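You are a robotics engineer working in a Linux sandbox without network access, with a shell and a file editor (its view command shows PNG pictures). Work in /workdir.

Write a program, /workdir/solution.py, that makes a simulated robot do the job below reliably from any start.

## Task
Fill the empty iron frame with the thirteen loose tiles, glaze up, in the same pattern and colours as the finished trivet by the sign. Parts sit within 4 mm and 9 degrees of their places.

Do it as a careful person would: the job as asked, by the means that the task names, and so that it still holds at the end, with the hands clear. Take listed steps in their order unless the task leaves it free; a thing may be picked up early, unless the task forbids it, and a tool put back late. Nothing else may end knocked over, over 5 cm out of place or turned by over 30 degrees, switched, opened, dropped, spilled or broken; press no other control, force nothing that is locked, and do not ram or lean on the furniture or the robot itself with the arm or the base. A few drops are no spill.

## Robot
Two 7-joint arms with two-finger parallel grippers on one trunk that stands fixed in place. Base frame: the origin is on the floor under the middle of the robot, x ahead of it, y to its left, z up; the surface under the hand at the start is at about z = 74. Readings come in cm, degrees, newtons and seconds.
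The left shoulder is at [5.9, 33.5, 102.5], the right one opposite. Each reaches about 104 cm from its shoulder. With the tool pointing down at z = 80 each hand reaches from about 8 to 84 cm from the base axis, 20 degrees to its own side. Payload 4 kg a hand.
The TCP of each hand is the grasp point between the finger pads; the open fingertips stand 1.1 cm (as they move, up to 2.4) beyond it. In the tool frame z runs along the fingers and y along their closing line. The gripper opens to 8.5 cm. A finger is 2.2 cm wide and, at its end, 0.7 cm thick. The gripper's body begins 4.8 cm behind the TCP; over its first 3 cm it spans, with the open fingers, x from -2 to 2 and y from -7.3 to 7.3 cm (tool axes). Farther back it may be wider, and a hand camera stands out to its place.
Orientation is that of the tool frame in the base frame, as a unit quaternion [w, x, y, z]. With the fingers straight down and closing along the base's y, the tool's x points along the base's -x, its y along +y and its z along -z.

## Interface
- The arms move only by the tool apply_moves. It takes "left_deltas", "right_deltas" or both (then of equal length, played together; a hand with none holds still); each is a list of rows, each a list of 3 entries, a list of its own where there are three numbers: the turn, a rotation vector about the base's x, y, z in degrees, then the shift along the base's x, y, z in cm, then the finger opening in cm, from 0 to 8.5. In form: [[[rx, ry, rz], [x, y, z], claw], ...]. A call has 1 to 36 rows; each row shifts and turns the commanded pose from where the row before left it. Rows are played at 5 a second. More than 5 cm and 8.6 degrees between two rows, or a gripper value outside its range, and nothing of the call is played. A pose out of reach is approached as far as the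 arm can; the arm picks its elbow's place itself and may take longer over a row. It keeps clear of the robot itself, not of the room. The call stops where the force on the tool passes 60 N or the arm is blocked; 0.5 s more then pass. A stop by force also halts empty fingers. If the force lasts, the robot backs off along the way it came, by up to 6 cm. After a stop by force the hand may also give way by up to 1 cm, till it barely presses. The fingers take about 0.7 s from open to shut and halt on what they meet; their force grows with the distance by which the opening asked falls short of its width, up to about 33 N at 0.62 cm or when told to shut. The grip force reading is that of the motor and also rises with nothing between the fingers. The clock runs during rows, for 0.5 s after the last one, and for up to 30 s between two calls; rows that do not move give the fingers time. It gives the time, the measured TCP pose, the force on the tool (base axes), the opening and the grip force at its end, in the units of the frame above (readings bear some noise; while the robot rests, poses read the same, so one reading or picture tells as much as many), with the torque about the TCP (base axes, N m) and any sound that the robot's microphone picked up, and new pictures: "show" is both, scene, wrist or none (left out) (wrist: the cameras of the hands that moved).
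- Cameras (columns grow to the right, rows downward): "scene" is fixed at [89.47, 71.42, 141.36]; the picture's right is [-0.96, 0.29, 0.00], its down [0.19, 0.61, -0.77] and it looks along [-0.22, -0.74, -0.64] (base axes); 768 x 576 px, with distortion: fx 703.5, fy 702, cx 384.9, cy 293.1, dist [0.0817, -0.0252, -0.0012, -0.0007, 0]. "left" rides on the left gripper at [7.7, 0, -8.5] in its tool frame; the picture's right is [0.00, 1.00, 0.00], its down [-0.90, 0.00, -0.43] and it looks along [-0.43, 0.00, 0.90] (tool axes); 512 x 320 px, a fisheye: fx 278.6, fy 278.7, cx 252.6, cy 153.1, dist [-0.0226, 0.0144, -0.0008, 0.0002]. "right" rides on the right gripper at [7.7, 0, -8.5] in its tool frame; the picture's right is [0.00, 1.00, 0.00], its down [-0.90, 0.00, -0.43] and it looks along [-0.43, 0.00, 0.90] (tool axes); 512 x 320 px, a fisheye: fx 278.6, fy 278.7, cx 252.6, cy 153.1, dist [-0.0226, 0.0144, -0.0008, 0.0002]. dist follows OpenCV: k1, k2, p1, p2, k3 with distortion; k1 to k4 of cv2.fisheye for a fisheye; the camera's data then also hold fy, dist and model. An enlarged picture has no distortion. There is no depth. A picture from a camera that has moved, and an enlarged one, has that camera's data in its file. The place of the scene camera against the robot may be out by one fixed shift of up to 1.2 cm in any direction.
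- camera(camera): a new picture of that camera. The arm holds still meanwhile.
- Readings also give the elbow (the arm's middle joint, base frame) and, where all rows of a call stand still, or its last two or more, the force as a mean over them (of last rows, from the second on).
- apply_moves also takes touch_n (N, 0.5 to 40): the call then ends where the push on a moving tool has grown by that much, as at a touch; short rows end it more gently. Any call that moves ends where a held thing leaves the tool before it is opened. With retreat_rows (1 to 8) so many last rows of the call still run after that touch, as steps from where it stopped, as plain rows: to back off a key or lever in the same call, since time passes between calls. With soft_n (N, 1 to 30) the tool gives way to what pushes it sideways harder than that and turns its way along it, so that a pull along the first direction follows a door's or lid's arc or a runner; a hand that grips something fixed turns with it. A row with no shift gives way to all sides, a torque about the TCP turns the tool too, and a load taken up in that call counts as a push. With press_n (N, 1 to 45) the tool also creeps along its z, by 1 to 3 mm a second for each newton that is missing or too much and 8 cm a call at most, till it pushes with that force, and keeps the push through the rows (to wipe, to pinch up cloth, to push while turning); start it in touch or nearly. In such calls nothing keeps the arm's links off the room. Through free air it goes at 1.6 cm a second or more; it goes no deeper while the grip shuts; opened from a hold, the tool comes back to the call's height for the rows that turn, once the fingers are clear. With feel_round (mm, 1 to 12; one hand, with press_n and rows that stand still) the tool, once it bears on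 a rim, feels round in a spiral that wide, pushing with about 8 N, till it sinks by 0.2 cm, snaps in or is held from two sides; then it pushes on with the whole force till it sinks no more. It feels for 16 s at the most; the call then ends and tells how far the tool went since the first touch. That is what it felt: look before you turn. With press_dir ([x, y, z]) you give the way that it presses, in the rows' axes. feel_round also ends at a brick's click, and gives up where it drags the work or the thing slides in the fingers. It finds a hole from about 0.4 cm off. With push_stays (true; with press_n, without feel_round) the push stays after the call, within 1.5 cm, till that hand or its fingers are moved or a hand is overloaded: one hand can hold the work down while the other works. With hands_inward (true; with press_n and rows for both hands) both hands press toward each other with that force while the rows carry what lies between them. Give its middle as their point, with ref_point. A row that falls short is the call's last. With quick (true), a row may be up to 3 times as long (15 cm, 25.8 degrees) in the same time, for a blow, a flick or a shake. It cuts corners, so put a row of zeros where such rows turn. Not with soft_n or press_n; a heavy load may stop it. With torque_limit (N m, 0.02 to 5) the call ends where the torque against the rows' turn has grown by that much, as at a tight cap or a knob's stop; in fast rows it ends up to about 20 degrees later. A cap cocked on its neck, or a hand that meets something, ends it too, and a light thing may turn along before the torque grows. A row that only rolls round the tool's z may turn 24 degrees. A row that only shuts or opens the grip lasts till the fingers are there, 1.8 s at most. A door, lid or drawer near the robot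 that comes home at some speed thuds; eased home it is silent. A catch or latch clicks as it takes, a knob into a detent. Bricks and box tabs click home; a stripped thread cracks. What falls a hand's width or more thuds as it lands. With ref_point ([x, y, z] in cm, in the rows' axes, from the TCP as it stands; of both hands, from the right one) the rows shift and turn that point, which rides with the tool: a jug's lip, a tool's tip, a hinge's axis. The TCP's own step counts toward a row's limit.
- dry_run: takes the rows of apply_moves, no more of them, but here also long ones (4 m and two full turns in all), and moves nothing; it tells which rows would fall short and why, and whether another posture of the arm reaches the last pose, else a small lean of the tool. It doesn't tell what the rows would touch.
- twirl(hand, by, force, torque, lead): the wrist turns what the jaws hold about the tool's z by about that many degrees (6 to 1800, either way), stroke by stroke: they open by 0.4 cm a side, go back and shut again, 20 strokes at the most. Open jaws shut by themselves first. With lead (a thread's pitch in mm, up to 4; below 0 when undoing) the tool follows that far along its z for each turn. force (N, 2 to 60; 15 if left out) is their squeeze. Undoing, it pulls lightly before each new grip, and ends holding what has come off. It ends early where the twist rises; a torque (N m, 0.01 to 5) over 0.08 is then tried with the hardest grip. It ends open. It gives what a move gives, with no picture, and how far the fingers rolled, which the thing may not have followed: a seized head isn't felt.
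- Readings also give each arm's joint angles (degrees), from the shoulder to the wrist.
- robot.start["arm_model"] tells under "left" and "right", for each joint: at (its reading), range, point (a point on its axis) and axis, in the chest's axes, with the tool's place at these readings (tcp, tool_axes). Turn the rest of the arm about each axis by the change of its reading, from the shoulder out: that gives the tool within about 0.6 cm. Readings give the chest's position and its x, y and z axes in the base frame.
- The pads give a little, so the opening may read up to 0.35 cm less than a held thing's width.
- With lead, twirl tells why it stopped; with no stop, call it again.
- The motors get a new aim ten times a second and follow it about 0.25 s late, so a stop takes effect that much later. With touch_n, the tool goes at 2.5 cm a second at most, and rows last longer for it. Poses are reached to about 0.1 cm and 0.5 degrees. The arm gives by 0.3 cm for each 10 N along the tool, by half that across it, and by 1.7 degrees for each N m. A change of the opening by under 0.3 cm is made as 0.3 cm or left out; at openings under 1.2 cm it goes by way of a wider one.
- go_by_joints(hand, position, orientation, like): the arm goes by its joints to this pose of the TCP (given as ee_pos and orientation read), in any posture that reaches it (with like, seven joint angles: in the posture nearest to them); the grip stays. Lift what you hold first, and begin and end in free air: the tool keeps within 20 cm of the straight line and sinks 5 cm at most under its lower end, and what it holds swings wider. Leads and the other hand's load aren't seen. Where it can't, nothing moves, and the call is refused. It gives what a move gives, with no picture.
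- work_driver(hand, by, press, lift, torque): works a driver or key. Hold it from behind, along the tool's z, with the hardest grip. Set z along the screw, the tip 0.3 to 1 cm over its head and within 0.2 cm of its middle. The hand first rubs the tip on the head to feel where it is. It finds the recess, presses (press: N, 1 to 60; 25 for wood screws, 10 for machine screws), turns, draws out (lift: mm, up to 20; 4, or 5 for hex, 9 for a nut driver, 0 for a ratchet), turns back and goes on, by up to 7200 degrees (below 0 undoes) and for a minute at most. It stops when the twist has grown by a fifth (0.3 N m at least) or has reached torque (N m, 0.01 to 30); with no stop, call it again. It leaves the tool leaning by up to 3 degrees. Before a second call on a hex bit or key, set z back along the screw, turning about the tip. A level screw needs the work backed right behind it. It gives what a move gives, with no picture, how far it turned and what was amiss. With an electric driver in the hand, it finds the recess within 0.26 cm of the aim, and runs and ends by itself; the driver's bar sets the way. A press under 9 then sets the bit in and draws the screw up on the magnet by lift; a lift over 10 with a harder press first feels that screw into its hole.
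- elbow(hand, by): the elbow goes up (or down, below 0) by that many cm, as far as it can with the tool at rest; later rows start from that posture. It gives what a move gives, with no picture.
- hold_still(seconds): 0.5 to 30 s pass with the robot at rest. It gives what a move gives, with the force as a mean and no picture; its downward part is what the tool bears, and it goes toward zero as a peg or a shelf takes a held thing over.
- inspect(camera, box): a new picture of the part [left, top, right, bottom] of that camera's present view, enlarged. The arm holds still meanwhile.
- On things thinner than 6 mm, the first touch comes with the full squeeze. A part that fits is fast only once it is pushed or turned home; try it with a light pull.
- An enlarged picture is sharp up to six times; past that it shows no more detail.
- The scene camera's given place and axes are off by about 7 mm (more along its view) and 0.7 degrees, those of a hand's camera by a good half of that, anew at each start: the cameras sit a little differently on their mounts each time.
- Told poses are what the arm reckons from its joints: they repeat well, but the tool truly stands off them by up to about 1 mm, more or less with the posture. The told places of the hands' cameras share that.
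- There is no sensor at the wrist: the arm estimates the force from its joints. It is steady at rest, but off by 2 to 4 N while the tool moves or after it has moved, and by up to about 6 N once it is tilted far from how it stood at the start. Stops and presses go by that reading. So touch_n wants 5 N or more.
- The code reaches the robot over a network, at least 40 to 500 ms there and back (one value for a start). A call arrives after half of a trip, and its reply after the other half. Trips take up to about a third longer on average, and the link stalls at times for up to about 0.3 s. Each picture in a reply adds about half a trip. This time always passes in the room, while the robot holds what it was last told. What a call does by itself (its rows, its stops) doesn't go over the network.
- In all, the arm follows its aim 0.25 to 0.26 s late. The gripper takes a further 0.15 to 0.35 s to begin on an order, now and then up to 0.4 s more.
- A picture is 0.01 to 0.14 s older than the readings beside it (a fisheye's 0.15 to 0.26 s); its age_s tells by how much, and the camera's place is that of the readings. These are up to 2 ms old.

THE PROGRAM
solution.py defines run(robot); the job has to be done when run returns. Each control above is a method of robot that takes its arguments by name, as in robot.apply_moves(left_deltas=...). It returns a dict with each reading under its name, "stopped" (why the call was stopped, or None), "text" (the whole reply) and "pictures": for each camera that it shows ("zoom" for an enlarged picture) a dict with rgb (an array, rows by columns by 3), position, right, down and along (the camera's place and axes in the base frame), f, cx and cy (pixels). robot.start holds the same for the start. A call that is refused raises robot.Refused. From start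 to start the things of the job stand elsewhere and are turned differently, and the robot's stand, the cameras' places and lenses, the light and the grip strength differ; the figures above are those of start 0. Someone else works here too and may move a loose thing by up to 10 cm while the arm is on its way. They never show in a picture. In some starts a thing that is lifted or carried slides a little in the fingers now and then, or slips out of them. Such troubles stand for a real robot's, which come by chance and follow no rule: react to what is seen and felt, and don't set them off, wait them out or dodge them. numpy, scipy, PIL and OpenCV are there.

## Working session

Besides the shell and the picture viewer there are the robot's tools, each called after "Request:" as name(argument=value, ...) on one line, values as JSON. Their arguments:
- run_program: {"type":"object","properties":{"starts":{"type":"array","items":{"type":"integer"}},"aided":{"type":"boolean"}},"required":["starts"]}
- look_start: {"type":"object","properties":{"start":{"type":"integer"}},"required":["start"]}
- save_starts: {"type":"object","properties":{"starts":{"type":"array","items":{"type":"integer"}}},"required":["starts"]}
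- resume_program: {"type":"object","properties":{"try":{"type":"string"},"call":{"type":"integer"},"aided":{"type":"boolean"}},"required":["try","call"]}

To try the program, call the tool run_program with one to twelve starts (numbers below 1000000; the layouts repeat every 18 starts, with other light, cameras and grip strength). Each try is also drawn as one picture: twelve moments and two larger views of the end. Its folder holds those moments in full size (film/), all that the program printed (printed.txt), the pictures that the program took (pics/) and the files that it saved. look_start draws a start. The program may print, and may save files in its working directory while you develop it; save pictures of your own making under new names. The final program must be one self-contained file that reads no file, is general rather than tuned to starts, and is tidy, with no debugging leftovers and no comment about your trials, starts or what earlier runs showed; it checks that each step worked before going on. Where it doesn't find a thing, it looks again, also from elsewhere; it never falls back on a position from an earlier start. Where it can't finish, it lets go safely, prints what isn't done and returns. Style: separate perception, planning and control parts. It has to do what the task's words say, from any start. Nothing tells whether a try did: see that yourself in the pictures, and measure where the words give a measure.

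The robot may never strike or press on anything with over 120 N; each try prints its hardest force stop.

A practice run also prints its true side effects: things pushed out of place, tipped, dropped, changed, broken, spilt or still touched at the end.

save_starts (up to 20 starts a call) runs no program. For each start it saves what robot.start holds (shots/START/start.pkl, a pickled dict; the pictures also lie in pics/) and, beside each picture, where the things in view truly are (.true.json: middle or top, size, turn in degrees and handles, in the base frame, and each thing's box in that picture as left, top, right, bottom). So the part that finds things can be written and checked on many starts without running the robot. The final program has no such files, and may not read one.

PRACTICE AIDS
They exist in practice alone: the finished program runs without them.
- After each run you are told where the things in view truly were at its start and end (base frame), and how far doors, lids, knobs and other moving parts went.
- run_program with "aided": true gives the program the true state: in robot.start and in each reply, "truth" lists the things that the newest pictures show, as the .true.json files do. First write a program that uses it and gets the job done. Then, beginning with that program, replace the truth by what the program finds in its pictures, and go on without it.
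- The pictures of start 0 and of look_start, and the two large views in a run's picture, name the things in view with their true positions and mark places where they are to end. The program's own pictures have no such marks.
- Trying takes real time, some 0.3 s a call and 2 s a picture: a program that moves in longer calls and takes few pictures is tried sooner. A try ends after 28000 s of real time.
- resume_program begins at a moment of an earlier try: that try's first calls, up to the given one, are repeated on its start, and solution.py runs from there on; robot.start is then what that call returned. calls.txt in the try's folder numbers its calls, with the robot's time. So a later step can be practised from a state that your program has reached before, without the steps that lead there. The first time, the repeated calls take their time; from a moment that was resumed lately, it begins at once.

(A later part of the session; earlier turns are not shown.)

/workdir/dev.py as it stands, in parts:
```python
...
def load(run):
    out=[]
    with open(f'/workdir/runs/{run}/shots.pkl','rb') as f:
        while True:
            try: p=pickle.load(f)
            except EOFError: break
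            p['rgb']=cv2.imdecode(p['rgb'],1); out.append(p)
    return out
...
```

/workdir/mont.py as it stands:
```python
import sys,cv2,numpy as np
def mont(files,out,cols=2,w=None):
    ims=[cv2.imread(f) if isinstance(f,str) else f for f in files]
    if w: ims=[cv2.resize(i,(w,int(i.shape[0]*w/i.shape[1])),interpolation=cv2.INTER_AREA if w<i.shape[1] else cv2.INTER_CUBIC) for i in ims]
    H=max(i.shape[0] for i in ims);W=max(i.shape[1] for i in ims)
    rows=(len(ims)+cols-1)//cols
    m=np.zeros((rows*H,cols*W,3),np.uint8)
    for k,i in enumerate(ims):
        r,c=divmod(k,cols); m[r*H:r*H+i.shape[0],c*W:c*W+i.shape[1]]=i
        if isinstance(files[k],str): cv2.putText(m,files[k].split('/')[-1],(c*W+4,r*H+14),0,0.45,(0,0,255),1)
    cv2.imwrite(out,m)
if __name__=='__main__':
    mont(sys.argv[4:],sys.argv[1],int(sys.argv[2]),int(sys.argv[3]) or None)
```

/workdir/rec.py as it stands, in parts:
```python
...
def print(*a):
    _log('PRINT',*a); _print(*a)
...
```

```bash
cd /workdir && cat src/b_perception.py
```

```text
# ======================================================================================
# Perception
# ======================================================================================

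# Spread of a first guess along x, y, z (cm) and about them (degrees).
LEVEL = (1.0, 1.0, 0.3, 0.1, 0.1, 10.0)
FREE = (1.0, 1.0, 1.0, 10.0, 10.0, 10.0)
SEATED = (1.0, 1.0, 0.02, 0.1, 0.1, 10.0)
TINTS = {"blue": 0.25, "green": 0.15, "yellow": 1.1, "white": 4.5, "clay": 0.22}
GLAZES = ("blue", "green", "yellow", "white")
RESTING_HEIGHTS = TABLE + np.array([TILE_HEIGHT, MOSAIC_TOP, MOSAIC_TOP + TILE_HEIGHT])
TILTS = [turn(np.append(polar(tilt, bearing), 0.0))
         for tilt, count in ((0, 1), (20, 6), (38, 9), (58, 13), (82, 16)) for bearing in np.arange(count) * 360 / count]
SURE_SCORE = 0.68
LEVEL_TILT = 6.0


class View:
    """An enlarged picture of a hand's camera, with the camera's corrected pose."""

    def __init__(self, picture, lift, mount, opening):
        axes = np.column_stack([picture[name] for name in ("right", "down", "along")])
        self.told = raised(rigid(Rotation.from_matrix(axes).as_matrix(), picture["position"]), lift)
        self.pose = self.told @ mount
        self.focal, self.centre = picture["f"], np.array([picture["cx"], picture["cy"]])
        self.rgb = np.asarray(picture["rgb"], np.float32)
        self.light = 255 * (self.rgb / 255) ** 2.1  # edges blur evenly to both sides on this scale
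        self.opening = opening

    def project(self, points):
        local = (points - self.pose[:3, 3]) @ self.pose[:3, :3]
        return self.centre + self.focal * local[..., :2] / np.maximum(local[..., 2:], 1e-3)

    def level_plane(self, z):
        """The level plane at height z, with its origin on the camera's axis."""
        return rigid(None, self.pose[:3, 3] + self.pose[:3, 2] * (z - self.pose[2, 3]) / self.pose[2, 2])

    def settled(self, pose, z):
        """The level pose at height z that lies on the same line of sight."""
        eye = self.pose[:3, 3]
        return flat_pose(*(eye + (pose[:3, 3] - eye) * (z - eye[2]) / (pose[2, 3] - eye[2])), yaw_of(pose))

    def slant(self, plane):
        """The angle between a plane's normal and the way to the camera."""
        way = self.pose[:3, 3] - plane[:3, 3]
        return np.degrees(np.arccos(np.clip(plane[:3, 2] @ way / np.linalg.norm(way), -1.0, 1.0)))

    def pixels_per_cm(self, point):
        return self.focal / max((point - self.pose[:3, 3]) @ self.pose[:3, 2], 1.0)

    @staticmethod
    def sample(pixels, image):
        return cv2.remap(image, pixels.astype(np.float32), None, cv2.INTER_LINEAR, borderMode=cv2.BORDER_REPLICATE)

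    def sees(self, points):
        """Which points lie in the picture and are not behind the hand."""
        pixels = self.project(points)
        inside = np.all((pixels > 3) & (pixels < np.array(self.rgb.shape[1::-1]) - 4), axis=1)
        to_tool = CAMERA_IN_TOOL @ np.linalg.inv(self.told)
        eye = transform(to_tool, self.pose[:3, 3])
        rays = transform(to_tool, points) - eye + 1e-9
        cuts = (hand_boxes(self.opening)[None] - eye) / rays[:, None, None]
        enter, leave = cuts.min(axis=2).max(axis=2), cuts.max(axis=2).min(axis=2)
        return inside & ~((enter < leave) & (enter > 0) & (enter < 1)).any(axis=1)

    def face_on(self, plane, half, step):
        """A plane, `half` steps to each side of its origin, as a picture with columns along its x and rows along its y."""
        columns, rows = np.meshgrid(*[step * np.arange(-half, half + 1)] * 2)
        points = transform(plane, np.dstack([columns, rows, np.zeros(rows.shape)]))
        shrink = step * self.pixels_per_cm(plane[:3, 3])
        return self.sample(self.project(points), cv2.GaussianBlur(self.rgb, (0, 0), max(0.4 * shrink, 0.3)))


@dataclass
class Fit:
    """A shape laid over a picture: the share of its outline that is `seen`, the share of that which lies on edges,
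    and the same weighted by their strength."""
    shape: Shape
    pose: np.ndarray
    seen: float = 0.0
    support: float = 0.0
    strength: float = 0.0


def edge_strength(slopes, profiles):
    return slopes / (slopes + 0.054 * (maximum_filter1d(profiles.mean(axis=2), 13, axis=1) + 10))


def glaze_response(profiles, window, steps_per_cm, bands):
    """How much each step of outward profiles looks like the rim of a glaze: plain inside, its side `bands` wide."""
    edges = edge_strength(np.linalg.norm(gaussian_filter1d(profiles, 1.4, axis=1, order=1), axis=2), profiles)
    inner = int(max(0.15 * steps_per_cm, 4))
    second = np.array([np.interp(window + band, np.arange(len(row)), row) for band, row in zip(bands, edges)])
    clutter = maximum_filter1d(edges, inner, axis=1)[:, window - 7 - inner // 2]
    return (edges[:, window] + second - clutter) / 2


def rim_response(profiles, window, steps_per_cm):
    """The same for the frame's outer edge: sharper than a shadow, and with no other edge a rim's width farther out."""
    fine, coarse = (gaussian_filter1d(profiles.mean(axis=2), width, axis=1, order=1) for width in (1.4, 0.15 * steps_per_cm))
    edges = edge_strength(2.5 * np.maximum(fine - np.maximum(coarse, 0), 0), profiles)
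    beyond = maximum_filter1d(edges, int(0.25 * steps_per_cm) + 1, axis=1)[:, window + int(RIM_WIDTH * steps_per_cm)]
    return edges[:, window] * (1 - beyond)


def edge_offsets(view, shape, pose, reach):
    """For each mark on the outline: its point, outward normal, the best edge along it, and that edge's strength."""
    upper, lower = transform(pose, shape.upper_marks), transform(pose, shape.lower_marks)
    half_runs = shape.mark_directions @ pose[:3, :3].T * shape.mark_lengths[:, None] / 2
    runs = (view.project(upper + half_runs) - view.project(upper - half_runs)) / 2
    normals = runs[:, ::-1] * [-1, 1] / np.maximum(np.linalg.norm(runs, axis=1), 1e-6)[:, None]
    bands = 2 * ((view.project(lower) - view.project(upper)) * normals).sum(axis=1).clip(0.0, 60.0)
    points = np.where(bands[:, None] > 0, lower, upper) if shape is FRAME else upper

    steps_per_cm = 2 * view.pixels_per_cm(pose[:3, 3])
    span = int(max(reach * steps_per_cm, 3))
    lead = span + int(0.7 * steps_per_cm + bands.max()) + 16
    steps = np.arange(-lead, lead + 1) / 2
    pixels = (view.project(points)[:, None, None] + steps[None, None, :, None] * normals[:, None, None]
              + np.linspace(-1, 1, 7)[None, :, None, None] * runs[:, None, None])
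    profiles = view.sample(pixels.reshape(-1, len(steps), 2), view.light).reshape(len(points), 7, -1, 3).mean(axis=1)
    window = np.arange(lead - span, lead + span + 1)
    response = (rim_response(profiles, window, steps_per_cm) if shape is FRAME
                else glaze_response(profiles, window, steps_per_cm, bands))
    response = response - 0.03 * np.linspace(-1, 1, len(window)) ** 2
    best = response[:, 1:-1].argmax(axis=1) + 1
    before, peak, after = (response[np.arange(len(best)), best + k] for k in (-1, 0, 1))
    fraction = ((after - before) / (2 * np.maximum(2 * peak - before - after, 1e-6))).clip(-1, 1)
    is_peak = (peak >= before) & (peak >= after)
    return points, normals, steps[window[best]] + fraction / 2, np.where(is_peak, peak, 0.0)


def behind_mosaic(view, frame, points):
    """Which points of a frame's outline its tiles may hide."""
    rays = view.pose[:3, 3] - points
    crossings = points + rays * (TABLE + MOSAIC_TOP - points[:, 2:]) / rays[:, 2:]
    return np.abs(transform(np.linalg.inv(frame), crossings)[:, :2]).max(axis=1) < PATTERN_HALF + 0.1


def fit_outline(view, shape, guess, spread, reach=0.3):
    """Move a shape from a guess, at most about `reach` away, until its outline lies on the picture's edges."""
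    pose, prior = guess.copy(), np.diag(1 / np.array(spread) ** 2)
    for width in (reach, 0.6 * reach, 0.3 * reach, 0.06, 0.04):
        points, normals, offsets, strengths = edge_offsets(view, shape, pose, width)
        visible = view.sees(points) & ~(behind_mosaic(view, pose, points) if shape is FRAME else np.False_)
        usable = visible & (strengths > 0.12)
        scale = view.pixels_per_cm(pose[:3, 3])
        moves = [np.eye(3)[k] for k in range(3)] + [np.cross(np.radians(np.eye(3)[k]), points - pose[:3, 3])
                                                    for k in range(3)]
        jacobian = np.column_stack([((view.project(points + 0.01 * move) - view.project(points)) * normals).sum(axis=1)
                                    for move in moves]) / 0.01
        drift = np.concatenate([pose[:3, 3] - guess[:3, 3], turn_vector(pose[:3, :3] @ guess[:3, :3].T)])
        step, tolerance = np.zeros(6), max(0.02 * scale, 0.8)
        for cutoff in np.geomspace(max(width * scale, tolerance), tolerance, 6):
            weights = usable / (1 + ((offsets - jacobian @ step) / cutoff) ** 2) ** 2 / tolerance ** 2
            step = np.linalg.solve((jacobian.T * weights) @ jacobian + prior,
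                                   (jacobian.T * weights) @ offsets - prior @ drift)
        pose = rigid(turn(step[3:]) @ pose[:3, :3], pose[:3, 3] + step[:3])
    on_edge = usable & (np.abs(offsets - jacobian @ step) < 1.5 * tolerance)
    count = max(visible.sum(), 1)
    return Fit(shape, pose, visible.mean(), on_edge.sum() / count, strengths[on_edge].sum() / count)


def tint(rgb, colour):
    """How much each pixel looks like a colour, on a scale that doesn't depend on the exposure."""
    red, green, blue = np.moveaxis(np.log(np.asarray(rgb, np.float32) + 12), -1, 0)
    if colour == "blue":
        return blue - np.maximum(red, green)
    if colour == "green":
        return green - np.maximum(red, blue)
    if colour == "yellow":
        return np.minimum(red, green) - blue
    if colour == "white":
        return np.minimum(red, np.minimum(green, blue))
    if colour == "clay":
        return red - green
    return -0.25 * np.maximum(red, np.maximum(green, blue))


def match_outline(view, shape, colour, plane, radius, step):
    """Scores and poses in a plane, up to `radius` from its origin, where the shape encloses that colour; best first."""
    margin, count = int(shape.radius / step) + 2, 2 * int(radius / step) + 1
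    image = cv2.GaussianBlur(tint(view.face_on(plane, count // 2 + margin, step), colour), (0, 0), 0.7)
    slopes = np.array([cv2.Sobel(image, -1, 1, 0), cv2.Sobel(image, -1, 0, 1)]) / 8
    slopes /= np.sqrt((slopes ** 2).sum(axis=0) + 0.06 ** 2)
    best, best_yaw = np.full((count, count), -1.0, np.float32), np.zeros((count, count))
    for yaw in np.linspace(0, shape.period, int(np.radians(shape.period) * shape.radius / step / 1.3), endpoint=False):
        rotation = turn([0, 0, yaw])[:2, :2]
        cells = np.rint(shape.upper_marks[:, :2] @ rotation.T / step).astype(int) + margin
        inward = (shape.mark_directions[:, 1::-1] * [-1, 1] @ rotation.T / len(cells)).astype(np.float32)
        score = np.zeros((count, count), np.float32)
        for (column, row), (along_x, along_y) in zip(cells, inward):
            part = slopes[:, row:row + count, column:column + count]
            score += along_x * part[0] + along_y * part[1]
        better = score > best
        best[better], best_yaw[better] = score[better], yaw
    rows, columns = np.nonzero((best == maximum_filter(best, int(2.0 / step) | 1)) & (best > 0.25))
    return [(score, plane @ flat_pose(step * (column - count // 2), step * (row - count // 2), 0, best_yaw[row, column]))
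            for score, row, column in sorted(zip(best[rows, columns], rows, columns), reverse=True)]


def face_colours(view, shape, pose):
    """The picture's colours at the visible points of a grid on a tile's top face."""
    points = transform(pose, shape.face)
    points = points[view.sees(points)]
    return view.sample(view.project(points)[None], view.rgb)[0] if len(points) else np.zeros((0, 3), np.float32)


def share(pixels, colour):
    """The share of pixels that show a colour."""
    return float(np.mean(tint(pixels, colour) > TINTS[colour])) if len(pixels) else 0.0


def may_show(view, tile, pose):
    """Whether a tile's colour, or glare, is seen at a pose. In the shade, white shows only as a lack of colour."""
    pixels = face_colours(view, tile.shape, pose)
    if tile.colour == "clay":
        return share(pixels, "clay") > 0.6 and share(pixels, "yellow") < 0.4
    if tile.colour == "white":
        return sum(share(pixels, colour) for colour in TINTS if colour != "white") < 0.4
    return share(pixels, tile.colour) + share(pixels, "white") > 0.6


def solve_mount(views, poses, z):
    """From several views of one tile at height z: the camera's offset from its told place, and the worst misfit."""
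    in_camera = [np.linalg.inv(view.pose) @ pose for view, pose in zip(views, poses)]

    def errors(values):
        mount, tile = rigid(turn(values[3:6]), values[:3]), flat_pose(*values[6:8], z, values[8])
        parts = [values[:6] / 0.4]
        for view, seen in zip(views, in_camera):
            camera = view.told @ mount
            pose = camera @ seen
            parts.append((pose[:3, 3] - tile[:3, 3]) @ camera[:3, :3] / [0.02, 0.02, 0.06])
            parts.append(turn_vector(pose[:3, :3] @ tile[:3, :3].T) / [0.6, 0.6, 0.15])
        return np.concatenate(parts)

    result = least_squares(errors, [0.0] * 6 + [*poses[0][:2, 3], yaw_of(poses[0])], loss="soft_l1")
    return rigid(turn(result.x[3:6]), result.x[:3]), float(np.abs(result.fun[6:]).max())


@dataclass(eq=False)
class Tile:
    shape: Shape
    colour: str
    pose: np.ndarray
    score: float = 1.0

    def __str__(self):
        return f"{self.colour} {self.shape.name}"

    def lies_as(self, other, distance=0.9):
        """Whether another sighting shows the same tile, level, in about the same place."""
        return (self.colour == other.colour and np.linalg.norm(self.pose[:3, 3] - other.pose[:3, 3]) < distance
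                and abs(wrap(yaw_of(self.pose) - yaw_of(other.pose), self.shape.period)) < 12.0
                and tilt_of(other.pose) < LEVEL_TILT)


@dataclass(eq=False)
class Slot:
    """The place of one tile in the frame. Slots are filled in the order of their `rank`."""
    shape: Shape
    colour: str
    place: np.ndarray
    rank: int
    filled: bool = False

    def takes(self, tile):
        return self.shape is tile.shape and self.colour == tile.colour

    def misfit(self, frame, pose):
        """How far a pose is from this slot: sideways, in turn, in height and in tilt."""
        goal = frame @ self.place
        return np.abs([apart(pose, goal), wrap(yaw_of(pose) - yaw_of(goal), self.shape.period),
                       pose[2, 3] - goal[2, 3], tilt_of(pose)])

    def holds(self, frame, pose):
        return bool(np.all(self.misfit(frame, pose) < [0.32, 7.0, 0.25, 4.5]))


@dataclass
class Scene:
    """What is known of the table: the frame to fill, the finished trivet and the tiles not yet in place."""
    frame: np.ndarray = None
    trivet: np.ndarray = None
    slots: list = field(default_factory=list)
    loose: list = field(default_factory=list)

    def open_slots(self):
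        return [slot for slot in self.slots if not slot.filled]

    def is_astray(self, tile):
        """Whether a loose tile lies otherwise than flat on the table."""
        return (tilt_of(tile.pose) > LEVEL_TILT or tile.pose[2, 3] > TABLE + TILE_HEIGHT + 0.7
                or within_frame(self.frame, tile.pose, 1.0))

    def unseen(self):
        """The kinds of tile that have more open slots than known loose tiles."""
        lack = collections.Counter((slot.shape, slot.colour) for slot in self.open_slots())
        return list(lack - collections.Counter((tile.shape, tile.colour) for tile in self.loose))

    def known_poses(self, colour):
        """Where the tiles of a colour are known to lie, loose or in the frame."""
        return ([tile.pose for tile in self.loose if tile.colour == colour]
                + [self.frame @ slot.place for slot in self.slots if slot.filled and slot.colour == colour])


def sight_tiles(view, plane, radius, step):
    """What may be tiles near a plane. Those with a sure score lie about in it, and in full view."""
    tiles = [Tile(shape, colour, pose, score) for shape, colour in TILE_KINDS
             for score, pose in match_outline(view, shape, colour, plane, radius, step)
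             if score > 0.35 and view.sees(transform(pose, shape.upper_marks)).mean() > 0.9]
    return [tile for tile in tiles if tile.score > SURE_SCORE
            or share(face_colours(view, tile.shape, tile.pose), tile.colour) > 0.5]


def sight_clay(view):
    """Patches nearly under the camera, as (area, place), that show more bare clay than a level tile's sides can."""
    plane, step = rigid(None, (*view.pose[:2, 3], TABLE + MOSAIC_TOP)), 0.1
    half = int(0.7 * (view.pose[2, 3] - plane[2, 3]) / step)
    image = cv2.GaussianBlur(view.face_on(plane, half, step), (0, 0), 1.0)
    mask = (tint(image, "clay") > TINTS["clay"]) & (tint(image, "yellow") < 0.7) & (image[..., 0] > 0.6 * np.median(image))
    mask = cv2.morphologyEx(mask.astype(np.uint8), cv2.MORPH_OPEN, cv2.getStructuringElement(cv2.MORPH_ELLIPSE, (11, 11)))
    _, _, stats, middles = cv2.connectedComponentsWithStats(mask)
    patches = [(area * step ** 2, shifted(plane, [*step * (middle - half), 0.0]))
               for area, middle in zip(stats[1:, cv2.CC_STAT_AREA], middles[1:]) if np.linalg.norm(middle - half) < half]
    return [(area, place) for area, place in patches if view.sees(place[None, :3, 3])[0]]


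def distinct(tiles):
    """One sighting of each tile; earlier ones in the list win."""
    kept = []
    for tile in tiles:
        if not any(other.colour == tile.colour and apart(other.pose, tile.pose) < 2.0 for other in kept):
            kept.append(tile)
    return kept


def fit_tile(view, tile, radius, others=()):
    """The best fit of a tile, tilted in any way, near where it is thought to be and not on one of the `others`."""
    def is_new(pose):
        return all(apart(pose, other) > 1.0 for other in others)

    def best_of(guesses):
        fits = [fit_outline(view, tile.shape, guess, FREE) for guess in guesses]
        fits = [fit for fit in fits if fit.seen > 0.3 and is_new(fit.pose) and may_show(view, tile, fit.pose)]
        fits = [fit for fit in fits if view.slant(fit.pose) < 68.0]
        return max(fits, key=lambda fit: fit.support, default=Fit(tile.shape, tile.pose))

    def best_matches(planes, colour, step, count):
        hits = [hit for plane in planes for hit in match_outline(view, tile.shape, colour, plane, radius, step)]
        return [pose for _, pose in sorted(hits, key=lambda hit: -hit[0]) if is_new(pose)][:count]

    best = best_of([tile.pose] + [pose for colour in sorted({tile.colour, "white"})  # glare can whiten any glaze
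                                  for pose in best_matches([tile.pose], colour, 0.1, 1)])
    if best.support < 0.85:
        planes = [rigid(tilt, view.settled(tile.pose, tile.pose[2, 3] + rise)[:3, 3])
                  for tilt in TILTS for rise in (-1.1, 0.0, 1.1)]
        planes = [plane for plane in planes if view.slant(plane) < 62.0]
        best = best_of([best.pose] + best_matches(planes, tile.colour, 0.15, 8))
    return best


def level_if_likely(view, free, guess, heights=RESTING_HEIGHTS):
    """The pose of a free fit, made level, and set at one of `heights`, unless the picture says otherwise."""
    level = max((fit_outline(view, free.shape, pose, LEVEL) for pose in (levelled(free.pose, free.pose[2, 3]), guess)
                 if tilt_of(pose) < 2.0), key=lambda fit: fit.support)
    if level.support < free.support - 0.1 / free.seen ** 2 or apart(level.pose, free.pose) > 1.0 or tilt_of(free.pose) > 30:
        return free.pose
    doubt = 0.017 * np.linalg.norm(level.pose[:3, 3] - view.pose[:3, 3])
    return view.settled(level.pose, next((z for z in heights if abs(z - level.pose[2, 3]) < doubt), level.pose[2, 3]))


def locate_tile(view, tile, radius=1.0, heights=RESTING_HEIGHTS, others=()):
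    """The exact pose of a tile whose glaze shows, or None."""
    free = fit_tile(view, tile, radius, others)
    if free.support < 0.75:
        return None
    pose = alike(tile.shape, level_if_likely(view, free, tile.pose, heights), tile.pose)
    return pose if tile.shape.bottom(pose) > TABLE - 0.7 else None


def find_by_either_face(view, tile, radius, others):
    """Scored poses of a tile that may stand on edge or lie face down."""
    found = []
    for face, to_glaze in ((tile, np.eye(4)), (Tile(tile.shape.underside, "clay", tile.pose), tile.shape.flip)):
        fit = fit_tile(view, face, radius, others)
        if fit.support > 0.7:
            pose = level_if_likely(view, fit, fit.pose) @ to_glaze
            found.append(replace(tile, pose=pose, score=fit.support * min(fit.seen + 0.25, 1.0)))
    return [tile for tile in found if tile.shape.bottom(tile.pose) > TABLE - 1.0]


def glance_at_slot(view, frame, slot):
    """Whether a slot, seen from high above, is "bare", holds its tile ("seated"), or is "unclear"."""
    pixels = face_colours(view, slot.shape, frame @ slot.place)
    if sum(share(pixels, colour) for colour in GLAZES) < 0.1 and len(pixels):
        return "bare"
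    fit = fit_outline(view, slot.shape, frame @ slot.place, SEATED)
    seated = share(pixels, slot.colour) > 0.95 and fit.support > 0.6 and slot.holds(frame, fit.pose)
    return "seated" if seated else "unclear"


def locate_frame(view, guess, radius):
    """The exact pose of the frame, if it lies within `radius` of a guess; else None."""
    guesses = [pose for _, pose in match_outline(view, FRAME, "iron", guess, radius, 0.2)[:1]] + [guess]
    fits = [fit_outline(view, FRAME, pose, LEVEL, reach) for pose in guesses for reach in (0.3, 0.9)]
    best = max(fits, key=lambda fit: fit.strength * fit.seen)
    if best.support < 0.7 or best.seen < 0.2 or abs(best.pose[2, 3] - TABLE - FRAME_RIM) > 0.5:
        return None
    return view.settled(alike(FRAME, best.pose, guess), TABLE + FRAME_RIM)


def frame_stands_at(view, frame):
    """Whether the frame's sides, in both directions, show about where they should."""
    points, _, _, strengths = edge_offsets(view, FRAME, frame, 0.5)
    visible = view.sees(points) & ~behind_mosaic(view, frame, points)
    along_x = np.abs(FRAME.mark_directions[:, 0]) > 0.5
    return all(np.mean(strengths[marks] > 0.2) > 0.3 for marks in (visible & along_x, visible & ~along_x)
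               if marks.sum() > 6)


def read_trivets(view, stars):
    """For each star with a whole rosette round it: the pose of that trivet's frame and its petals' colours."""
    for star in stars:
        middle = raised(view.settled(star, TABLE + MOSAIC_TOP), FRAME_RIM - MOSAIC_TOP)
        choices = [middle, middle @ flat_pose(0, 0, 0, 45)]
        petals = [face_colours(view, PETAL, middle @ place_in_frame(PETAL_ORIGIN, 45 * k)) for k in range(8)]
        corners = [np.concatenate([face_colours(view, CORNER, frame @ place_in_frame(CORNER_ORIGIN, 90 * k))
                                   for k in range(4)]) for frame in choices]
        if min(map(len, petals)) < 20 or min(map(len, corners)) < 100:
            continue
        shades = np.array([[np.percentile(tint(petal, colour), 25) for colour in ("blue", "green")] for petal in petals])
        if shades.max(axis=1).min() > 0.15:
            turned = int(np.argmax([np.mean(tint(corner, "white")) for corner in corners]))
            yield choices[turned], [("blue", "green")[k] for k in np.roll(shades.argmax(axis=1), -turned)]


def make_slots(petal_colours):
    """Corners and star go in while there is room to set them down; the petals are then guided by them."""
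    return ([Slot(CORNER, "white", place_in_frame(CORNER_ORIGIN, 90 * k), 0) for k in range(4)]
            + [Slot(STAR, "yellow", place_in_frame((0.0, 0.0), 0), 1)]
            + [Slot(PETAL, colour, place_in_frame(PETAL_ORIGIN, 45 * k), 3 - k % 2)
               for k, colour in enumerate(petal_colours)])
```

```bash
cd /workdir && cat rec.py dev.py sumlog.sh && ls && python3 -c "
import pickle,glob
f=sorted(glob.glob('shots/*/start.pkl'))[0]
s=pickle.load(open(f,'rb'))
import pprint
pprint.pprint(s['arm_model'])
print(s['chest position'], s['chest axes'])
"
```

```text
import pickle as _pickle, sys as _sys, time as _time
_log_file=open('log.txt','w')
def _log(*a):
    _log_file.write(' '.join(str(x) for x in a)+'\n'); _log_file.flush()
def _desc(p): return 'None' if p is None else '(%.2f %.2f %.2f yaw %.1f tilt %.1f)'%(*p[:3,3],yaw_of(p),tilt_of(p))
def _hlr(t): return '%.0f/%.0f/%.0f'%(heading_of(t),np.degrees(np.arctan2(t[2,0],-t[2,2])),-np.degrees(np.arcsin(t[2,1])))
class _Recorder:
    def __init__(self, robot):
        self._r=robot; self.start=robot.start; self.Refused=robot.Refused; self.shots=0; self.last=robot.start; self.n=0; self.truth=None
    def __getattr__(self, name):
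        def call(**kw):
            rep=getattr(self._r,name)(**kw); self.n+=1; self.truth=rep.get('truth')
            f=_sys._getframe(1); chain=[]; goal=None
            while f and len(chain)<7:
                chain.append(f.f_code.co_name)
                if f.f_code.co_name=='feel_to': goal=f.f_locals['goal']
                if f.f_code.co_name=='travel': goal=f.f_locals['waypoints'][-1]
                f=f.f_back
            arm=_sys._getframe(1).f_locals.get('self'); chain=chain[1:]
            if name=='inspect':
                p=dict(rep['pictures']['zoom']); p.update(cam=kw['camera'],box=kw['box'],call=self.n,chain=chain,truth=rep.get('truth'),prev={k:v for k,v in self.last.items() if k not in('pictures','truth','text','arm_model')})
                p['mount']=arm.mount; p['lift']=arm.lift; p['tool']=arm.tool
                p['rgb']=cv2.imencode('.png',p['rgb'])[1]
                with open('shots.pkl','ab') as out: _pickle.dump(p,out)
                _log(f'  [{self.n}] picture {self.shots} {"<".join(chain[1:3]) if chain[1]=="look_down" else chain[1]} f={p["f"]:.0f}'); self.shots+=1
            else:
                self.last=rep
                side=arm.side; err=''
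                if goal is not None:
                    w,x,y,z=rep[side+'_orientation']; R=Rotation.from_quat([x,y,z,w]).as_matrix()
                    err='err %s %s'%(np.round(np.array(rep[side+'_ee_pos'])+[0,0,arm.lift]-goal[:3,3],2).tolist(),np.round(turn_vector(R@goal[:3,:3].T),1).tolist())
                err+=' J%s'%np.round(rep[side+'_joint angles']).astype(int)[[2,4,5,6]].tolist()
                notes=[l for l in rep['text'].split('\n') if not l.startswith(('left_','right_','chest','clock')) and 'joints allow' not in l and l.strip()]
                _log(f'  [{self.n}] t={rep.get("clock")} {"<".join(chain[1:3])} {side[0]} {np.round(rep.get(side+"_ee_pos"),1).tolist()} {err} w={rep.get(side+"_width")} F={rep.get(side+"_wrist_force")}', ' | '.join(n[:110] for n in notes))
            return rep
        return call
def _wrap(name,show):
    f=globals()[name]
    def g(*a,**k):
        r=f(*a,**k); _log('    '+name,show(r,a)); return r
    globals()[name]=g
_fit=fit_outline; _fits=[]
def fit_outline(*a,**k):
    r=_fit(*a,**k); _fits.append('%.2f/%.2f'%(r.support,r.seen))
    return r
def _take():
    s=' '.join(_fits); _fits.clear(); return s
_wrap('locate_tile',lambda r,a:f'{a[1]} {_desc(r)} from {_desc(a[1].pose)} {_take()}')
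_wrap('find_by_either_face',lambda r,a:f'{a[1]} {[(_desc(t.pose),round(t.score,2)) for t in r]} from {_desc(a[1].pose)} {_take()[:0]}')
_glance=glance_at_slot
def glance_at_slot(view,frame,slot):
    r=_glance(view,frame,slot); s=_take()
    if r=='unclear' or (r=='bare')==slot.filled: _log('    glance',slot.colour,_desc(frame@slot.place),r,'was filled' if slot.filled else 'was open',s)
    return r
_wrap('locate_frame',lambda r,a:f'{_desc(r)} from {_desc(a[1])} {_take()}')
_wrap('solve_mount',lambda r,a:f'{np.round(r[0][:3,3],2)} {np.round(turn_vector(r[0][:3,:3]),2)} worst {r[1]:.1f}')
_next=Planner.next_move
def _next_move(self,side):
    m=_next(self,side)
    if m: _log('MOVE',m.tile,_desc(m.tile.pose),m.side,'hlr %s'%_hlr(m.tile.pose@m.grip),'w %.2f'%m.pinch.width,'cost %.1f'%m.cost,'SLOT' if m.slot else 'ASIDE '+_hlr(m.spot@m.grip),_desc(m.spot))
    else: _log('NO MOVE; open',len(self.scene.open_slots()),'loose',[str(t)+_desc(t.pose) for t in self.scene.loose])
    return m
Planner.next_move=_next_move
_survey=Job.survey
def _survey2(self):
    _log('SURVEY'); _survey(self); s=self.scene
    _log('SURVEYED frame',_desc(s.frame),'trivet',_desc(s.trivet),'open',len(s.open_slots()),'loose',len(s.loose),'unseen',[c for _,c in s.unseen()],'odd',[str(t)+_desc(t.pose) for t in s.loose if tilt_of(t.pose)>1 or t.pose[2,3]>75.7])
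Job.survey=_survey2
_print=print
def print(*a):
    _log('PRINT',*a); _print(*a)
MAX_ROUNDS=int('ROUNDS_')
DROPS=int('DROPS_'); TUMBLE=float('TUMBLE_')
_carry=Job.carry; _rng=None; _dropped=set()
def _carry2(self,goal):
    global _rng
    if _rng is None: _rng=np.random.default_rng(int(self.arms['left'].lens['f']*1000)+int(self.scene.frame[0,3]*10))
    _carry(self,goal)
    move=self.held
    if DROPS and move.slot and len(_dropped)<DROPS and move.slot not in _dropped and _rng.random()<DROPS/11:
        _dropped.add(move.slot)
        way=move.tile.pose[:2,3]-goal[:2,3]; way/=np.linalg.norm(way)
        far=next(d for d in np.arange(0,30,.2) if not within_frame(self.scene.frame,shifted(goal,[*(d*way),0]),2.0))
        off=way*far*_rng.random()
        tool=shifted(self.arm.tool,[*off,0])@flat_pose(0,0,0,_rng.normal()*2*np.linalg.norm(off))
        if _rng.random()<TUMBLE:
            self.arm.travel(raised(tool,5))
            tool=rigid(tool_rotation(-70*self.arm.sign,82),[tool[0,3]-3,tool[1,3],84.5])
            _log('TUMBLE')
        self.arm.travel(tool)
        self.arm.set_claw(move.pinch.width+1.0); self.arm.play(self.arm.still_rows(3))
        _log('TESTDROP',move.tile,'off',np.round(off,1),'at',_desc(self.arm.tool@np.linalg.inv(move.grip)))
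        raise Setback('test drop')
Job.carry=_carry2
_mf=Job.find_frame
def _mf2(self,tour):
    r=_mf(self,tour)
    t=self.arm.robot.truth or []
    _log('TRUTH odd',[(x['name'],x['centre'],x['yaw'],x['tilt']) for x in t if 'tile' in x['name'] and (x['tilt']>2 or min(abs(x['centre'][2]-z) for z in (74.8,76.2))>.15)])
    return r
Job.find_frame=_mf2
_run=run
def run(robot):
    _run(_Recorder(robot))
import pickle,cv2,numpy as np,glob,time,json
np.set_printoptions(precision=2,suppress=True,linewidth=170)
exec(''.join(open(f).read() for f in sorted(glob.glob('/workdir/src/[a-e]_*.py'))))
from mont import mont
def draw(view,fits,scale=1):
    im=cv2.resize(view.rgb[:,:,::-1].astype(np.uint8),None,fx=scale,fy=scale,interpolation=cv2.INTER_CUBIC)
    for f in fits:
        for marks,c in ((f.shape.upper_marks,(0,0,255)),(f.shape.lower_marks,(0,255,255))):
            P=transform(f.pose,marks); v=view.sees(P)
            for p,ok in zip(view.project(P),v):
                cv2.circle(im,tuple((((p+.5)*scale-.5)*16).clip(-1e5,1e5).round().astype(int)),14,c if ok else (255,0,255),-1,cv2.LINE_AA,4)
    return im
def desc(p): return '(%.2f %.2f %.2f yaw %.1f tilt %.1f)'%(*p[:3,3],yaw_of(p),tilt_of(p))
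def truth_pose(t):
    n=t['name']; sh=FRAME if ('frame' in n or 'trivet' in n) else STAR if 'star' in n else PETAL if 'petal' in n else CORNER if 'corner' in n else None
    if sh is None: return None,None
    c=(sh.outline.max(0)+sh.outline.min(0))/2
    z=t['foot_top_z'][0]+FRAME_RIM if sh is FRAME else t['centre'][2]+.8
    return sh,flat_pose(*t['centre'][:2],z,t['yaw'])@flat_pose(*-c,0,0)
def load(run):
    out=[]
    with open(f'/workdir/runs/{run}/shots.pkl','rb') as f:
        while True:
            try: p=pickle.load(f)
            except EOFError: break
            p['rgb']=cv2.imdecode(p['rgb'],1); out.append(p)
    return out
def view_of(s,mount=None):
    return View(s,s.get('lift',0.0),s['mount'] if mount is None else mount,s['prev'][s['cam']+'_width'])
#!/bin/bash
grep -E "^(MOVE|NO MOVE|SURVEYED|PRINT|TESTDROP|TRUTH)" runs/$1/log.txt | sed 's/ tilt 0.0//g; s/ yaw / y/g; s/ tilt / t/g; s/ trivet ([^)]*)//; s/ 75.60//g; s/ 77.00//g; s/ 76.30//; s/ tile//g; s/Setback: //' | cut -c1-${2:-200}
__pycache__
bench_make.py
build.sh
dev.py
e2.py
e3.py
e4.py
explib.py
geo.py
geo2.py
geo3.py
mont.py
pics
rec.py
runs
shots
solution.py
src
start0
sumlog.sh
t1.py
t10.py
t11.py
t12.py
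t13.py
t14.py
t15.py
t16.py
t17.py
t18.py
t19.py
t2.py
t20.py
t21.py
t22.py
t23.py
t24.py
t25.py
t26.py
t27.py
t28.py
t29.py
t3.py
t30.py
t31.py
t32.py
t33.py
t34.py
t4.py
t5.py
t6.py
t7.py
t8.py
t9.py
tmp
{'left': {'at': [-14.81, 24.25, -39.99, 87.06, 15.91, 74.51, 153.03],
          'axis': [[0.0, 0.0, -1.0],
                   [-0.2555, 0.9668, 0.0],
                   [0.397, 0.1049, 0.9118],
                   [0.3707, 0.8904, -0.2639],
                   [0.8588, -0.4369, -0.2675],
                   [0.4534, 0.8913, 0.0002],
                   [-0.0002, 0.0003, -1.0]],
          'point': [[6.0, 33.0, -12.84],
                    [5.86, 33.52, 0.0],
                    [14.05, 36.34, 19.18],
                    [22.17, 37.98, 38.53],
                    [39.83, 28.31, 33.13],
                    [48.92, 23.67, 30.29],
                    [48.91, 23.66, 13.55]],
          'range': [[-175.0, 175.0],
                    [-126.0, 126.0],
                    [-175.0, 175.0],
                    [2.0, 145.0],
                    [-175.0, 175.0],
                    [-117.0, 117.0],
                    [-175.0, 175.0]],
          'slides': [False, False, False, False, False, False, False],
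          'tcp': [48.91, 23.66, -0.66],
          'tool_axes': [[-1.0, -0.0002, 0.0002],
                        [-0.0002, 1.0, 0.0003],
                        [-0.0002, 0.0003, -1.0]]},
 'right': {'at': [-3.41, 31.38, -40.87, 75.72, 19.96, 80.15, 143.46],
           'axis': [[0.0, 0.0, 1.0],
                    [0.0595, 0.9982, 0.0],
                    [-0.5198, 0.031, -0.8537],
                    [-0.5126, 0.7881, 0.3407],
                    [-0.7905, -0.5881, 0.171],
                    [-0.5962, 0.8028, 0.0046],
                    [0.0028, -0.0036, 1.0]],
           'point': [[6.0, -33.0, -12.84],
                     [5.97, -33.54, 0.0],
                     [16.87, -34.82, 17.96],
                     [27.47, -34.97, 36.14],
                     [43.62, -22.21, 32.79],
                     [51.99, -15.97, 30.98],
                     [51.93, -15.9, 14.23]],
           'range': [[-175.0, 175.0],
                     [-126.0, 126.0],
                     [-175.0, 175.0],
                     [2.0, 145.0],
                     [-175.0, 175.0],
                     [-117.0, 117.0],
                     [-175.0, 175.0]],
           'slides': [False, False, False, False, False, False, False],
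           'tcp': [51.89, -15.84, 0.03],
           'tool_axes': [[-1.0, -0.0011, 0.0028],
                         [-0.0011, 1.0, 0.0036],
                         [-0.0028, 0.0036, -1.0]]}}
[0.01, -0.01, 102.48] [[1.0, 0.0004, 0.0], [-0.0004, 1.0, 0.0], [0.0, 0.0, 1.0]]
```

```bash
cd /workdir && ls runs | tail -30 && cat > t35.py <<'EOF'
from dev import *
import pickle
st=pickle.load(open(sorted(glob.glob('shots/*/start.pkl'))[0],'rb'))
for side in ('left','right'):
    P=np.array(st['arm_model'][side]['point']); print(side,np.linalg.norm(P[3]-P[1]),np.linalg.norm(P[5]-P[3]),np.linalg.norm(np.array(st['arm_model'][side]['tcp'])-P[5]))
L1,L2=42.05,31.45
rows=[]
for run in ['010_start19','010_start31','010_start33','010_start25','010_start18']:
    with open(f'runs/{run}/shots.pkl','rb') as f:
        while True:
            try: p=pickle.load(f)
            except EOFError: break
            side=p['cam']; r=p['prev']; w,x,y,z=r[side+'_orientation']; R=Rotation.from_quat([x,y,z,w]).as_matrix()
            S=np.array(r['chest position'])+np.array(st['arm_model'][side]['point'][1]); W=np.array(r[side+'_ee_pos'])-30.95*R[:,2]
            E=np.array(r[side+'_elbow']); d=np.linalg.norm(W-S); u=(W-S)/d
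            up=np.array([0,0,1.])-u[2]*u; up/=np.linalg.norm(up); out=np.cross(up,u)*(1 if side=='left' else -1)
            sw=np.degrees(np.arctan2((E-S)@out,(E-S)@up))
            a=np.arccos(np.clip((L2**2+d*d-L1**2)/(2*L2*d),-1,1)); fore=np.cos(a)*u-np.sin(a)*up
            bend=np.degrees(np.arccos(fore@R[:,2]))
            rows.append((d,sw,bend,r[side+'_joint angles'][5],r[side+'_joint angles'][3]))
rows=np.array(rows); print(len(rows)); print('swivel',np.percentile(rows[:,1],[0,5,25,50,75,95,100])); print('j6-bend',np.percentile(rows[:,3]-rows[:,2],[0,5,25,50,75,95,100])); print('j6',np.percentile(rows[:,3],[0,5,25,50,75,95,100]));print('d',np.percentile(rows[:,0],[0,5,25,50,75,95,100]))
print(rows[np.argsort(rows[:,3])[-8:]]); print(rows[np.argsort(rows[:,3])[:8]])
EOF
python3 t35.py; cat t27.py
```

```text
004_start0
005_start0
006_start1
006_start11
006_start12
006_start16
006_start2
006_start4
006_start6
006_start8
007_start0
007_start1
008_start0
008_start1
008_start10
008_start2
009_start13
009_start14
009_start3
009_start5
009_start7
009_start9
010_start18
010_start19
010_start22
010_start23
010_start25
010_start28
010_start31
010_start33
left 42.07693667557086 31.436224327994605 30.9500032310176
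right 42.07605613647743 31.446080836886495 30.950434568839256
658
swivel [-51.26 -28.4   -6.14   2.61  13.67  36.51  58.81]
j6-bend [-77.45  -1.61  -0.34   0.55   3.95  10.9   22.04]
j6 [-53.2    3.09  24.2   41.45  58.55  74.1   88.7 ]
d [24.91 38.86 44.5  52.09 61.7  68.79 71.54]
[[ 68.87  47.47  74.55  80.8   41.7 ]
 [ 68.92  48.92  74.8   81.5   41.6 ]
 [ 69.2   48.83  76.43  82.6   40.3 ]
 [ 69.03 -32.61  79.31  82.8   42.7 ]
 [ 71.28  55.83  80.55  85.    29.4 ]
 [ 71.28  55.83  80.55  85.    29.4 ]
 [ 71.54  55.12  82.61  86.6   27.9 ]
 [ 69.37 -51.26  80.45  88.7   41.6 ]]
[[ 54.55  56.08  24.25 -53.2   84.7 ]
 [ 52.36  55.23  21.25 -52.1   89.8 ]
 [ 48.73  53.6   20.16 -52.1   97.6 ]
 [ 47.97  53.69  15.56 -49.9   99.3 ]
 [ 24.91  17.59  34.61 -38.   143.8 ]
 [ 30.45  12.31   6.92 -13.5  133.8 ]
 [ 30.11  11.89   7.86 -13.1  134.4 ]
 [ 30.42  11.87   6.67 -12.7  133.8 ]]
from dev import *
import sys
from scipy.optimize import minimize
reaches={s:Reach(s,np.array([5.9,y,102.5])) for s,y in(('left',33.5),('right',-33.5))}
def true_relief(sc):
    r=Relief.__new__(Relief); r.heights=np.full(r.SIZE,TABLE,np.float32)
    r.add(transform(sc.frame,at_height(square(FRAME_HALF),0)),76.3); r.add(transform(sc.frame,at_height(square(FRAME_HALF-.5),0)),75.4)
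    for s in sc.slots:
        if s.filled: r.add(transform(sc.frame@s.place,at_height(s.shape.outline,0)),77.0)
    for t in sc.loose: r.add(transform(t.pose,at_height(t.shape.outline,0)),75.6)
    return r
def body(sh):
    ed=lambda o:np.vstack([a+(b-a)*t for a,b in zip(o,np.roll(o,-1,0)) for t in np.arange(0,1,.2/np.linalg.norm(b-a))])
    P=[at_height(ed(inset(sh.outline,i)),z) for i,z in ((0,0),(0,-.4),(0,-.8),(.13,-1.2),(.27,-1.6))]+[at_height(sh.grid(.25,.3),z) for z in (0,-1.6)]
    com=np.append(sh.grid(.25,0).mean(0),-.78); return np.vstack(P)-com,com
B={sh:body(sh) for sh in (PETAL,STAR,CORNER)}
def settle(sh,r,xy,R):
    P,com=B[sh]
    def z(R):
        Q=P@R.T+[*xy,0]; return (r.under(Q)-Q[:,2]).max()
    cur=z(R)
    for step in (4,2,1,.5):
        for _ in range(40):
            c=[turn([*polar(step,a),0])@R for a in range(0,360,20)]; zs=[z(x) for x in c]
            if min(zs)>=cur-1e-4: break
            cur=min(zs); R=c[int(np.argmin(zs))]
    return rigid(R,[*xy,cur])@rigid(None,-com)
def case(seed):
    rng=np.random.default_rng(seed); st=rng.integers(18)
    T=json.load(open(f'shots/{st}/pics/000_scene.true.json'))['things']
    sc=Scene(slots=make_slots(['green','blue']*4))
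    for t in T:
        sh,p=truth_pose(t)
        if sh is FRAME: sc.frame=p
        elif sh: sc.loose.append(Tile(sh,{CORNER:'white',STAR:'yellow'}.get(sh,t['name'].split()[0]),p))
    sc.trivet=flat_pose(95,12,76.3,0)
    order=sorted(sc.slots,key=lambda s:s.rank+rng.random()*.5); n=rng.integers(13)
    for s in order[:n+1]:
        t=rng.permutation([t for t in sc.loose if s.takes(t)])[0]; sc.loose.remove(t); s.filled=s is not order[n]
    goal=sc.frame@order[n].place; way=t.pose[:2,3]-goal[:2,3]; way/=np.linalg.norm(way)
    far=next(d for d in np.arange(0,30,.2) if not within_frame(sc.frame,shifted(goal,[*(d*way),0]),2.5))
    off=way*far*rng.random()
    R=turn([0,0,yaw_of(goal)+rng.normal()*3*np.linalg.norm(off)])
    if seed%5==0: R=turn([*polar(85,rng.random()*360),0])@R
    com=transform(goal,B[t.shape][1])
    t.pose=settle(t.shape,true_relief(sc),com[:2]+off,R); sc.loose.append(t)
    return sc,t,order[n],n
if __name__=='__main__':
    tot=collections.Counter()
    for seed in range(int(sys.argv[1]),int(sys.argv[2])):
        sc,t,slot,n=case(seed); P=Planner(sc,reaches); t0=time.time()
        if slot.holds(sc.frame,t.pose) or not sc.is_astray(t) or tilt_of(t.pose)>120: tot['skip']+=1; continue
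        m=P.set_aside(t); tot[bool(m)]+=1
        rel=np.linalg.inv(sc.frame)@t.pose
        txt='%d n=%d %s rel %s top %.1f miss %s'%(seed,n,t,desc(rel),t.shape.top(t.pose),slot.misfit(sc.frame,t.pose).round(1))
        if not m: print('NONE',txt,'%.1fs'%(time.time()-t0))
        elif len(sys.argv)>3:
            tool=t.pose@m.grip; print(txt,m.side,'w %.1f cost %.1f tooltilt %.0f spot %s'%(m.pinch.width,m.cost,180-tilt_of(tool),desc(m.spot)),'%.1fs'%(time.time()-t0))
    print(tot)
```

```bash
cd /workdir && ./sumlog.sh 010_start31 190 | head -40; echo; ./sumlog.sh 010_start33 190 | head -24; echo; ./sumlog.sh 010_start19 190 | head -30
```

```text
TRUTH odd []
SURVEYED frame (65.43 5.94 y1.4) open 13 loose 13 unseen [] odd []
MOVE white corner (60.61 -29.24 y169.8) right hlr -10/0/-0 w 1.93 cost 0.1 SLOT (60.75 1.03 y-178.6)
MOVE white corner (80.81 -21.44 y117.1) right hlr 27/16/-0 w 1.93 cost 1.6 SLOT (60.32 10.51 y91.4)
PRINT the white corner does not sit well in the fingers.
TRUTH odd []
SURVEYED frame (65.25 5.81 y1.4) open 12 loose 12 unseen [] odd []
MOVE white corner (57.36 40.82 y84.9) left hlr 85/0/-0 w 1.93 cost 0.5 SLOT (69.93 10.72 y1.4)
TESTDROP white corner off [-1.8  4.2] at (68.34 14.89 79.42 y-1.7 t0.5)
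PRINT test drop.
TRUTH odd [('corner', [68.2, 13.9, 77.0], 14.0, 11)]
SURVEYED frame (65.44 5.97 y1.3) open 12 loose 12 unseen [] odd ['white corner(69.26 15.65 77.66 y14.0 t11.3)']
MOVE white corner (69.26 15.65 77.66 y14.0 t11.3) left hlr -76/10/-2 w 1.93 cost 1.4 ASIDE -22/-1/-0 (50.00 16.00 y68.5)
TRUTH odd []
SURVEYED frame (65.44 6.00 y1.3) open 12 loose 12 unseen [] odd []
MOVE white corner (66.05 -29.96 y93.7) right hlr 94/0/-0 w 1.93 cost 1.0 SLOT (60.53 10.69 y91.3)
MOVE white corner (50.02 16.11 y67.3) left hlr 67/0/-0 w 1.93 cost 0.6 SLOT (69.92 10.72 y1.4)
MOVE white corner (83.03 9.93 y0.0) left hlr 0/20/-0 w 1.93 cost 2.3 SLOT (70.34 1.27 y-88.7)
MOVE yellow star (80.43 -9.67 y5.6) right hlr 28/20/-0 w 5.43 cost 1.7 SLOT (65.44 5.93 y1.3)
MOVE blue petal (65.62 -9.89 y91.5) right hlr -66/-0/-0 w 3.66 cost 0.6 SLOT (62.16 2.58 y-133.6)
MOVE blue petal (45.85 -12.76 y85.4) left hlr -72/-0/-0 w 3.66 cost 0.0 SLOT (61.97 8.87 y136.4)
MOVE blue petal (70.03 27.73 y-24.4) left hlr -2/4/-0 w 3.66 cost 0.4 SLOT (68.67 2.97 y-43.6)
TESTDROP blue petal off [ 0.6 11.1] at (69.19 13.97 79.38 y-46.4 t0.4)
PRINT test drop.
TRUTH odd [('blue petal', [70.5, 14.5, 75.7], 2.0, 90)]
SURVEYED frame (65.43 5.95 y1.3) open 6 loose 6 unseen [] odd ['blue petal(70.53 15.34 75.58 y-21.4 t89.8)']
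MOVE blue petal (67.31 18.83 y85.4) left hlr 63/4/-0 w 3.66 cost 1.0 SLOT (68.64 2.88 y-43.7)
MOVE green petal (58.19 -6.86 y128.1) left hlr -29/-0/-0 w 3.66 cost 0.1 SLOT (65.34 10.39 y91.3)
MOVE green petal (57.59 22.94 y12.2) left hlr -10/4/-0 w 3.66 cost 0.3 SLOT (69.89 6.07 y1.2)
MOVE green petal (76.11 20.83 y176.9) left hlr -26/8/-0 w 3.66 cost 0.7 SLOT (60.99 5.87 y-178.7)
TESTDROP green petal off [6.3 6.2] at (67.10 11.98 79.94 y-162.4 t2.1)
PRINT test drop.
TRUTH odd [('green petal', [67.3, 11.3, 77.8], -165.0, 0), ('blue petal', [70.5, 14.5, 75.7], 2.0, 90)]
SURVEYED frame (65.46 5.97 y1.3) open 3 loose 3 unseen [] odd ['green petal(67.65 11.46 78.60 y-165.5)', 'blue petal(70.52 15.29 75.54 y-21.2 t90.0)']
MOVE green petal (67.65 11.46 78.60 y-165.5) left hlr 37/-0/-0 w 3.66 cost 0.2 ASIDE -13/-0/-0 (66.00 20.00 y144.9)
TRUTH odd [('blue petal', [70.5, 14.5, 75.7], 2.0, 90)]
SURVEYED frame (65.44 5.98 y1.4) open 3 loose 3 unseen [] odd ['blue petal(70.53 15.38 75.61 y-21.4 t90.2)']
MOVE blue petal (70.53 15.38 75.61 y-21.4 t90.2) left hlr -89/0/22 w 4.71 cost 7.4 ASIDE 56/-50/-0 (58.00 20.00 77.02 y145.5 t40.2)
PRINT the left arm fell short of its goal.
PRINT the left arm fell short of its goal.

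TRUTH odd []
SURVEYED frame (68.52 4.90 y0.8) open 13 loose 13 unseen [] odd []
MOVE white corner (67.57 -29.83 y-163.9) right hlr 16/0/-0 w 1.93 cost 0.1 SLOT (63.79 0.03 y-179.2)
MOVE white corner (57.65 36.80 y58.5) left hlr -31/0/-0 w 1.93 cost 0.1 SLOT (63.43 9.50 y90.6)
TESTDROP white corner off [-0.5  2.3] at (63.13 11.89 79.38 y90.1 t0.1)
PRINT test drop.
TRUTH odd [('corner', [64.3, 12.7, 77.0], 89.0, 48)]
SURVEYED frame (68.51 4.88 y0.8) open 12 loose 12 unseen [] odd ['white corner(63.26 14.31 76.78 y89.1 t48.8)']
MOVE white corner (63.26 14.31 76.78 y89.1 t48.8) left hlr 89/0/0 w 1.93 cost 1.8 ASIDE -15/49/0 (50.00 22.00 75.86 y-14.7)
PRINT the left arm fell short of its goal.
PRINT the left arm fell short of its goal.
PRINT the left arm fell short of its goal.
PRINT the left arm fell short of its goal.
PRINT the left arm fell short of its goal.
PRINT the left arm fell short of its goal.
PRINT the left arm fell short of its goal.
PRINT the left arm fell short of its goal.
PRINT the left arm fell short of its goal.
PRINT the left arm fell short of its goal.
PRINT the left arm fell short of its goal.
PRINT the left arm fell short of its goal.
PRINT the left arm fell short of its goal.

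TRUTH odd []
SURVEYED frame (64.17 5.17 y12.9) open 13 loose 13 unseen [] odd []
MOVE white corner (55.33 -29.59 y175.6) right hlr -4/0/-0 w 1.93 cost 0.0 SLOT (60.56 -0.58 y-167.1)
MOVE white corner (82.27 -18.49 y102.4) right hlr 12/20/-0 w 1.93 cost 1.8 SLOT (58.65 8.63 y102.5)
MOVE white corner (55.27 35.41 y117.1) left hlr 27/0/-0 w 1.93 cost 0.4 SLOT (68.01 10.75 y12.5)
TESTDROP white corner off [-1.6  3.2] at (66.36 14.34 79.40 y2.3 t0.4)
PRINT test drop.
TRUTH odd [('corner', [65.5, 19.4, 76.1], -7.0, 157)]
SURVEYED frame (64.17 5.18 y12.8) open 11 loose 10 unseen ['blue'] odd ['white corner(66.46 18.72 74.83 y7.4 t154.7)']
MOVE white corner (66.46 18.72 74.83 y7.4 t154.7) left hlr 85/-20/3 w 1.93 cost 5.2 ASIDE -19/60/-0 (50.00 18.00 76.48 y-109.4 t74.8)
PRINT the fingers did not get hold of the white corner.
TRUTH odd [('corner', [65.6, 19.3, 76.0], -9.0, 158)]
SURVEYED frame (64.18 5.18 y12.8) open 11 loose 11 unseen [] odd ['white corner(66.12 18.49 76.09 y152.3 t155.9)']
MOVE white corner (66.12 18.49 76.09 y152.3 t155.9) left hlr -14/30/3 w 1.93 cost 5.2 ASIDE 11/-50/-0 (50.00 18.00 76.46 y-169.4 t76.1)
PRINT the left arm fell short of its goal.
PRINT the left arm fell short of its goal.
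TRUTH odd [('corner', [50.3, 19.0, 77.4], 172.0, 90)]
PRINT the left arm fell short of its goal.
TRUTH odd [('corner', [50.3, 19.0, 77.4], 172.0, 90)]
PRINT the left arm fell short of its goal.
TRUTH odd [('corner', [50.3, 19.0, 77.4], 172.0, 90)]
PRINT the left arm fell short of its goal.
TRUTH odd [('corner', [50.3, 19.0, 77.4], 172.0, 90)]
PRINT the left arm fell short of its goal.
TRUTH odd [('corner', [50.3, 19.0, 77.4], 172.0, 90)]
PRINT the left arm fell short of its goal.
TRUTH odd [('corner', [50.3, 19.0, 77.4], 172.0, 90)]
PRINT the left arm fell short of its goal.
TRUTH odd [('corner', [50.3, 19.0, 77.4], 172.0, 90)]
PRINT the left arm fell short of its goal.
```

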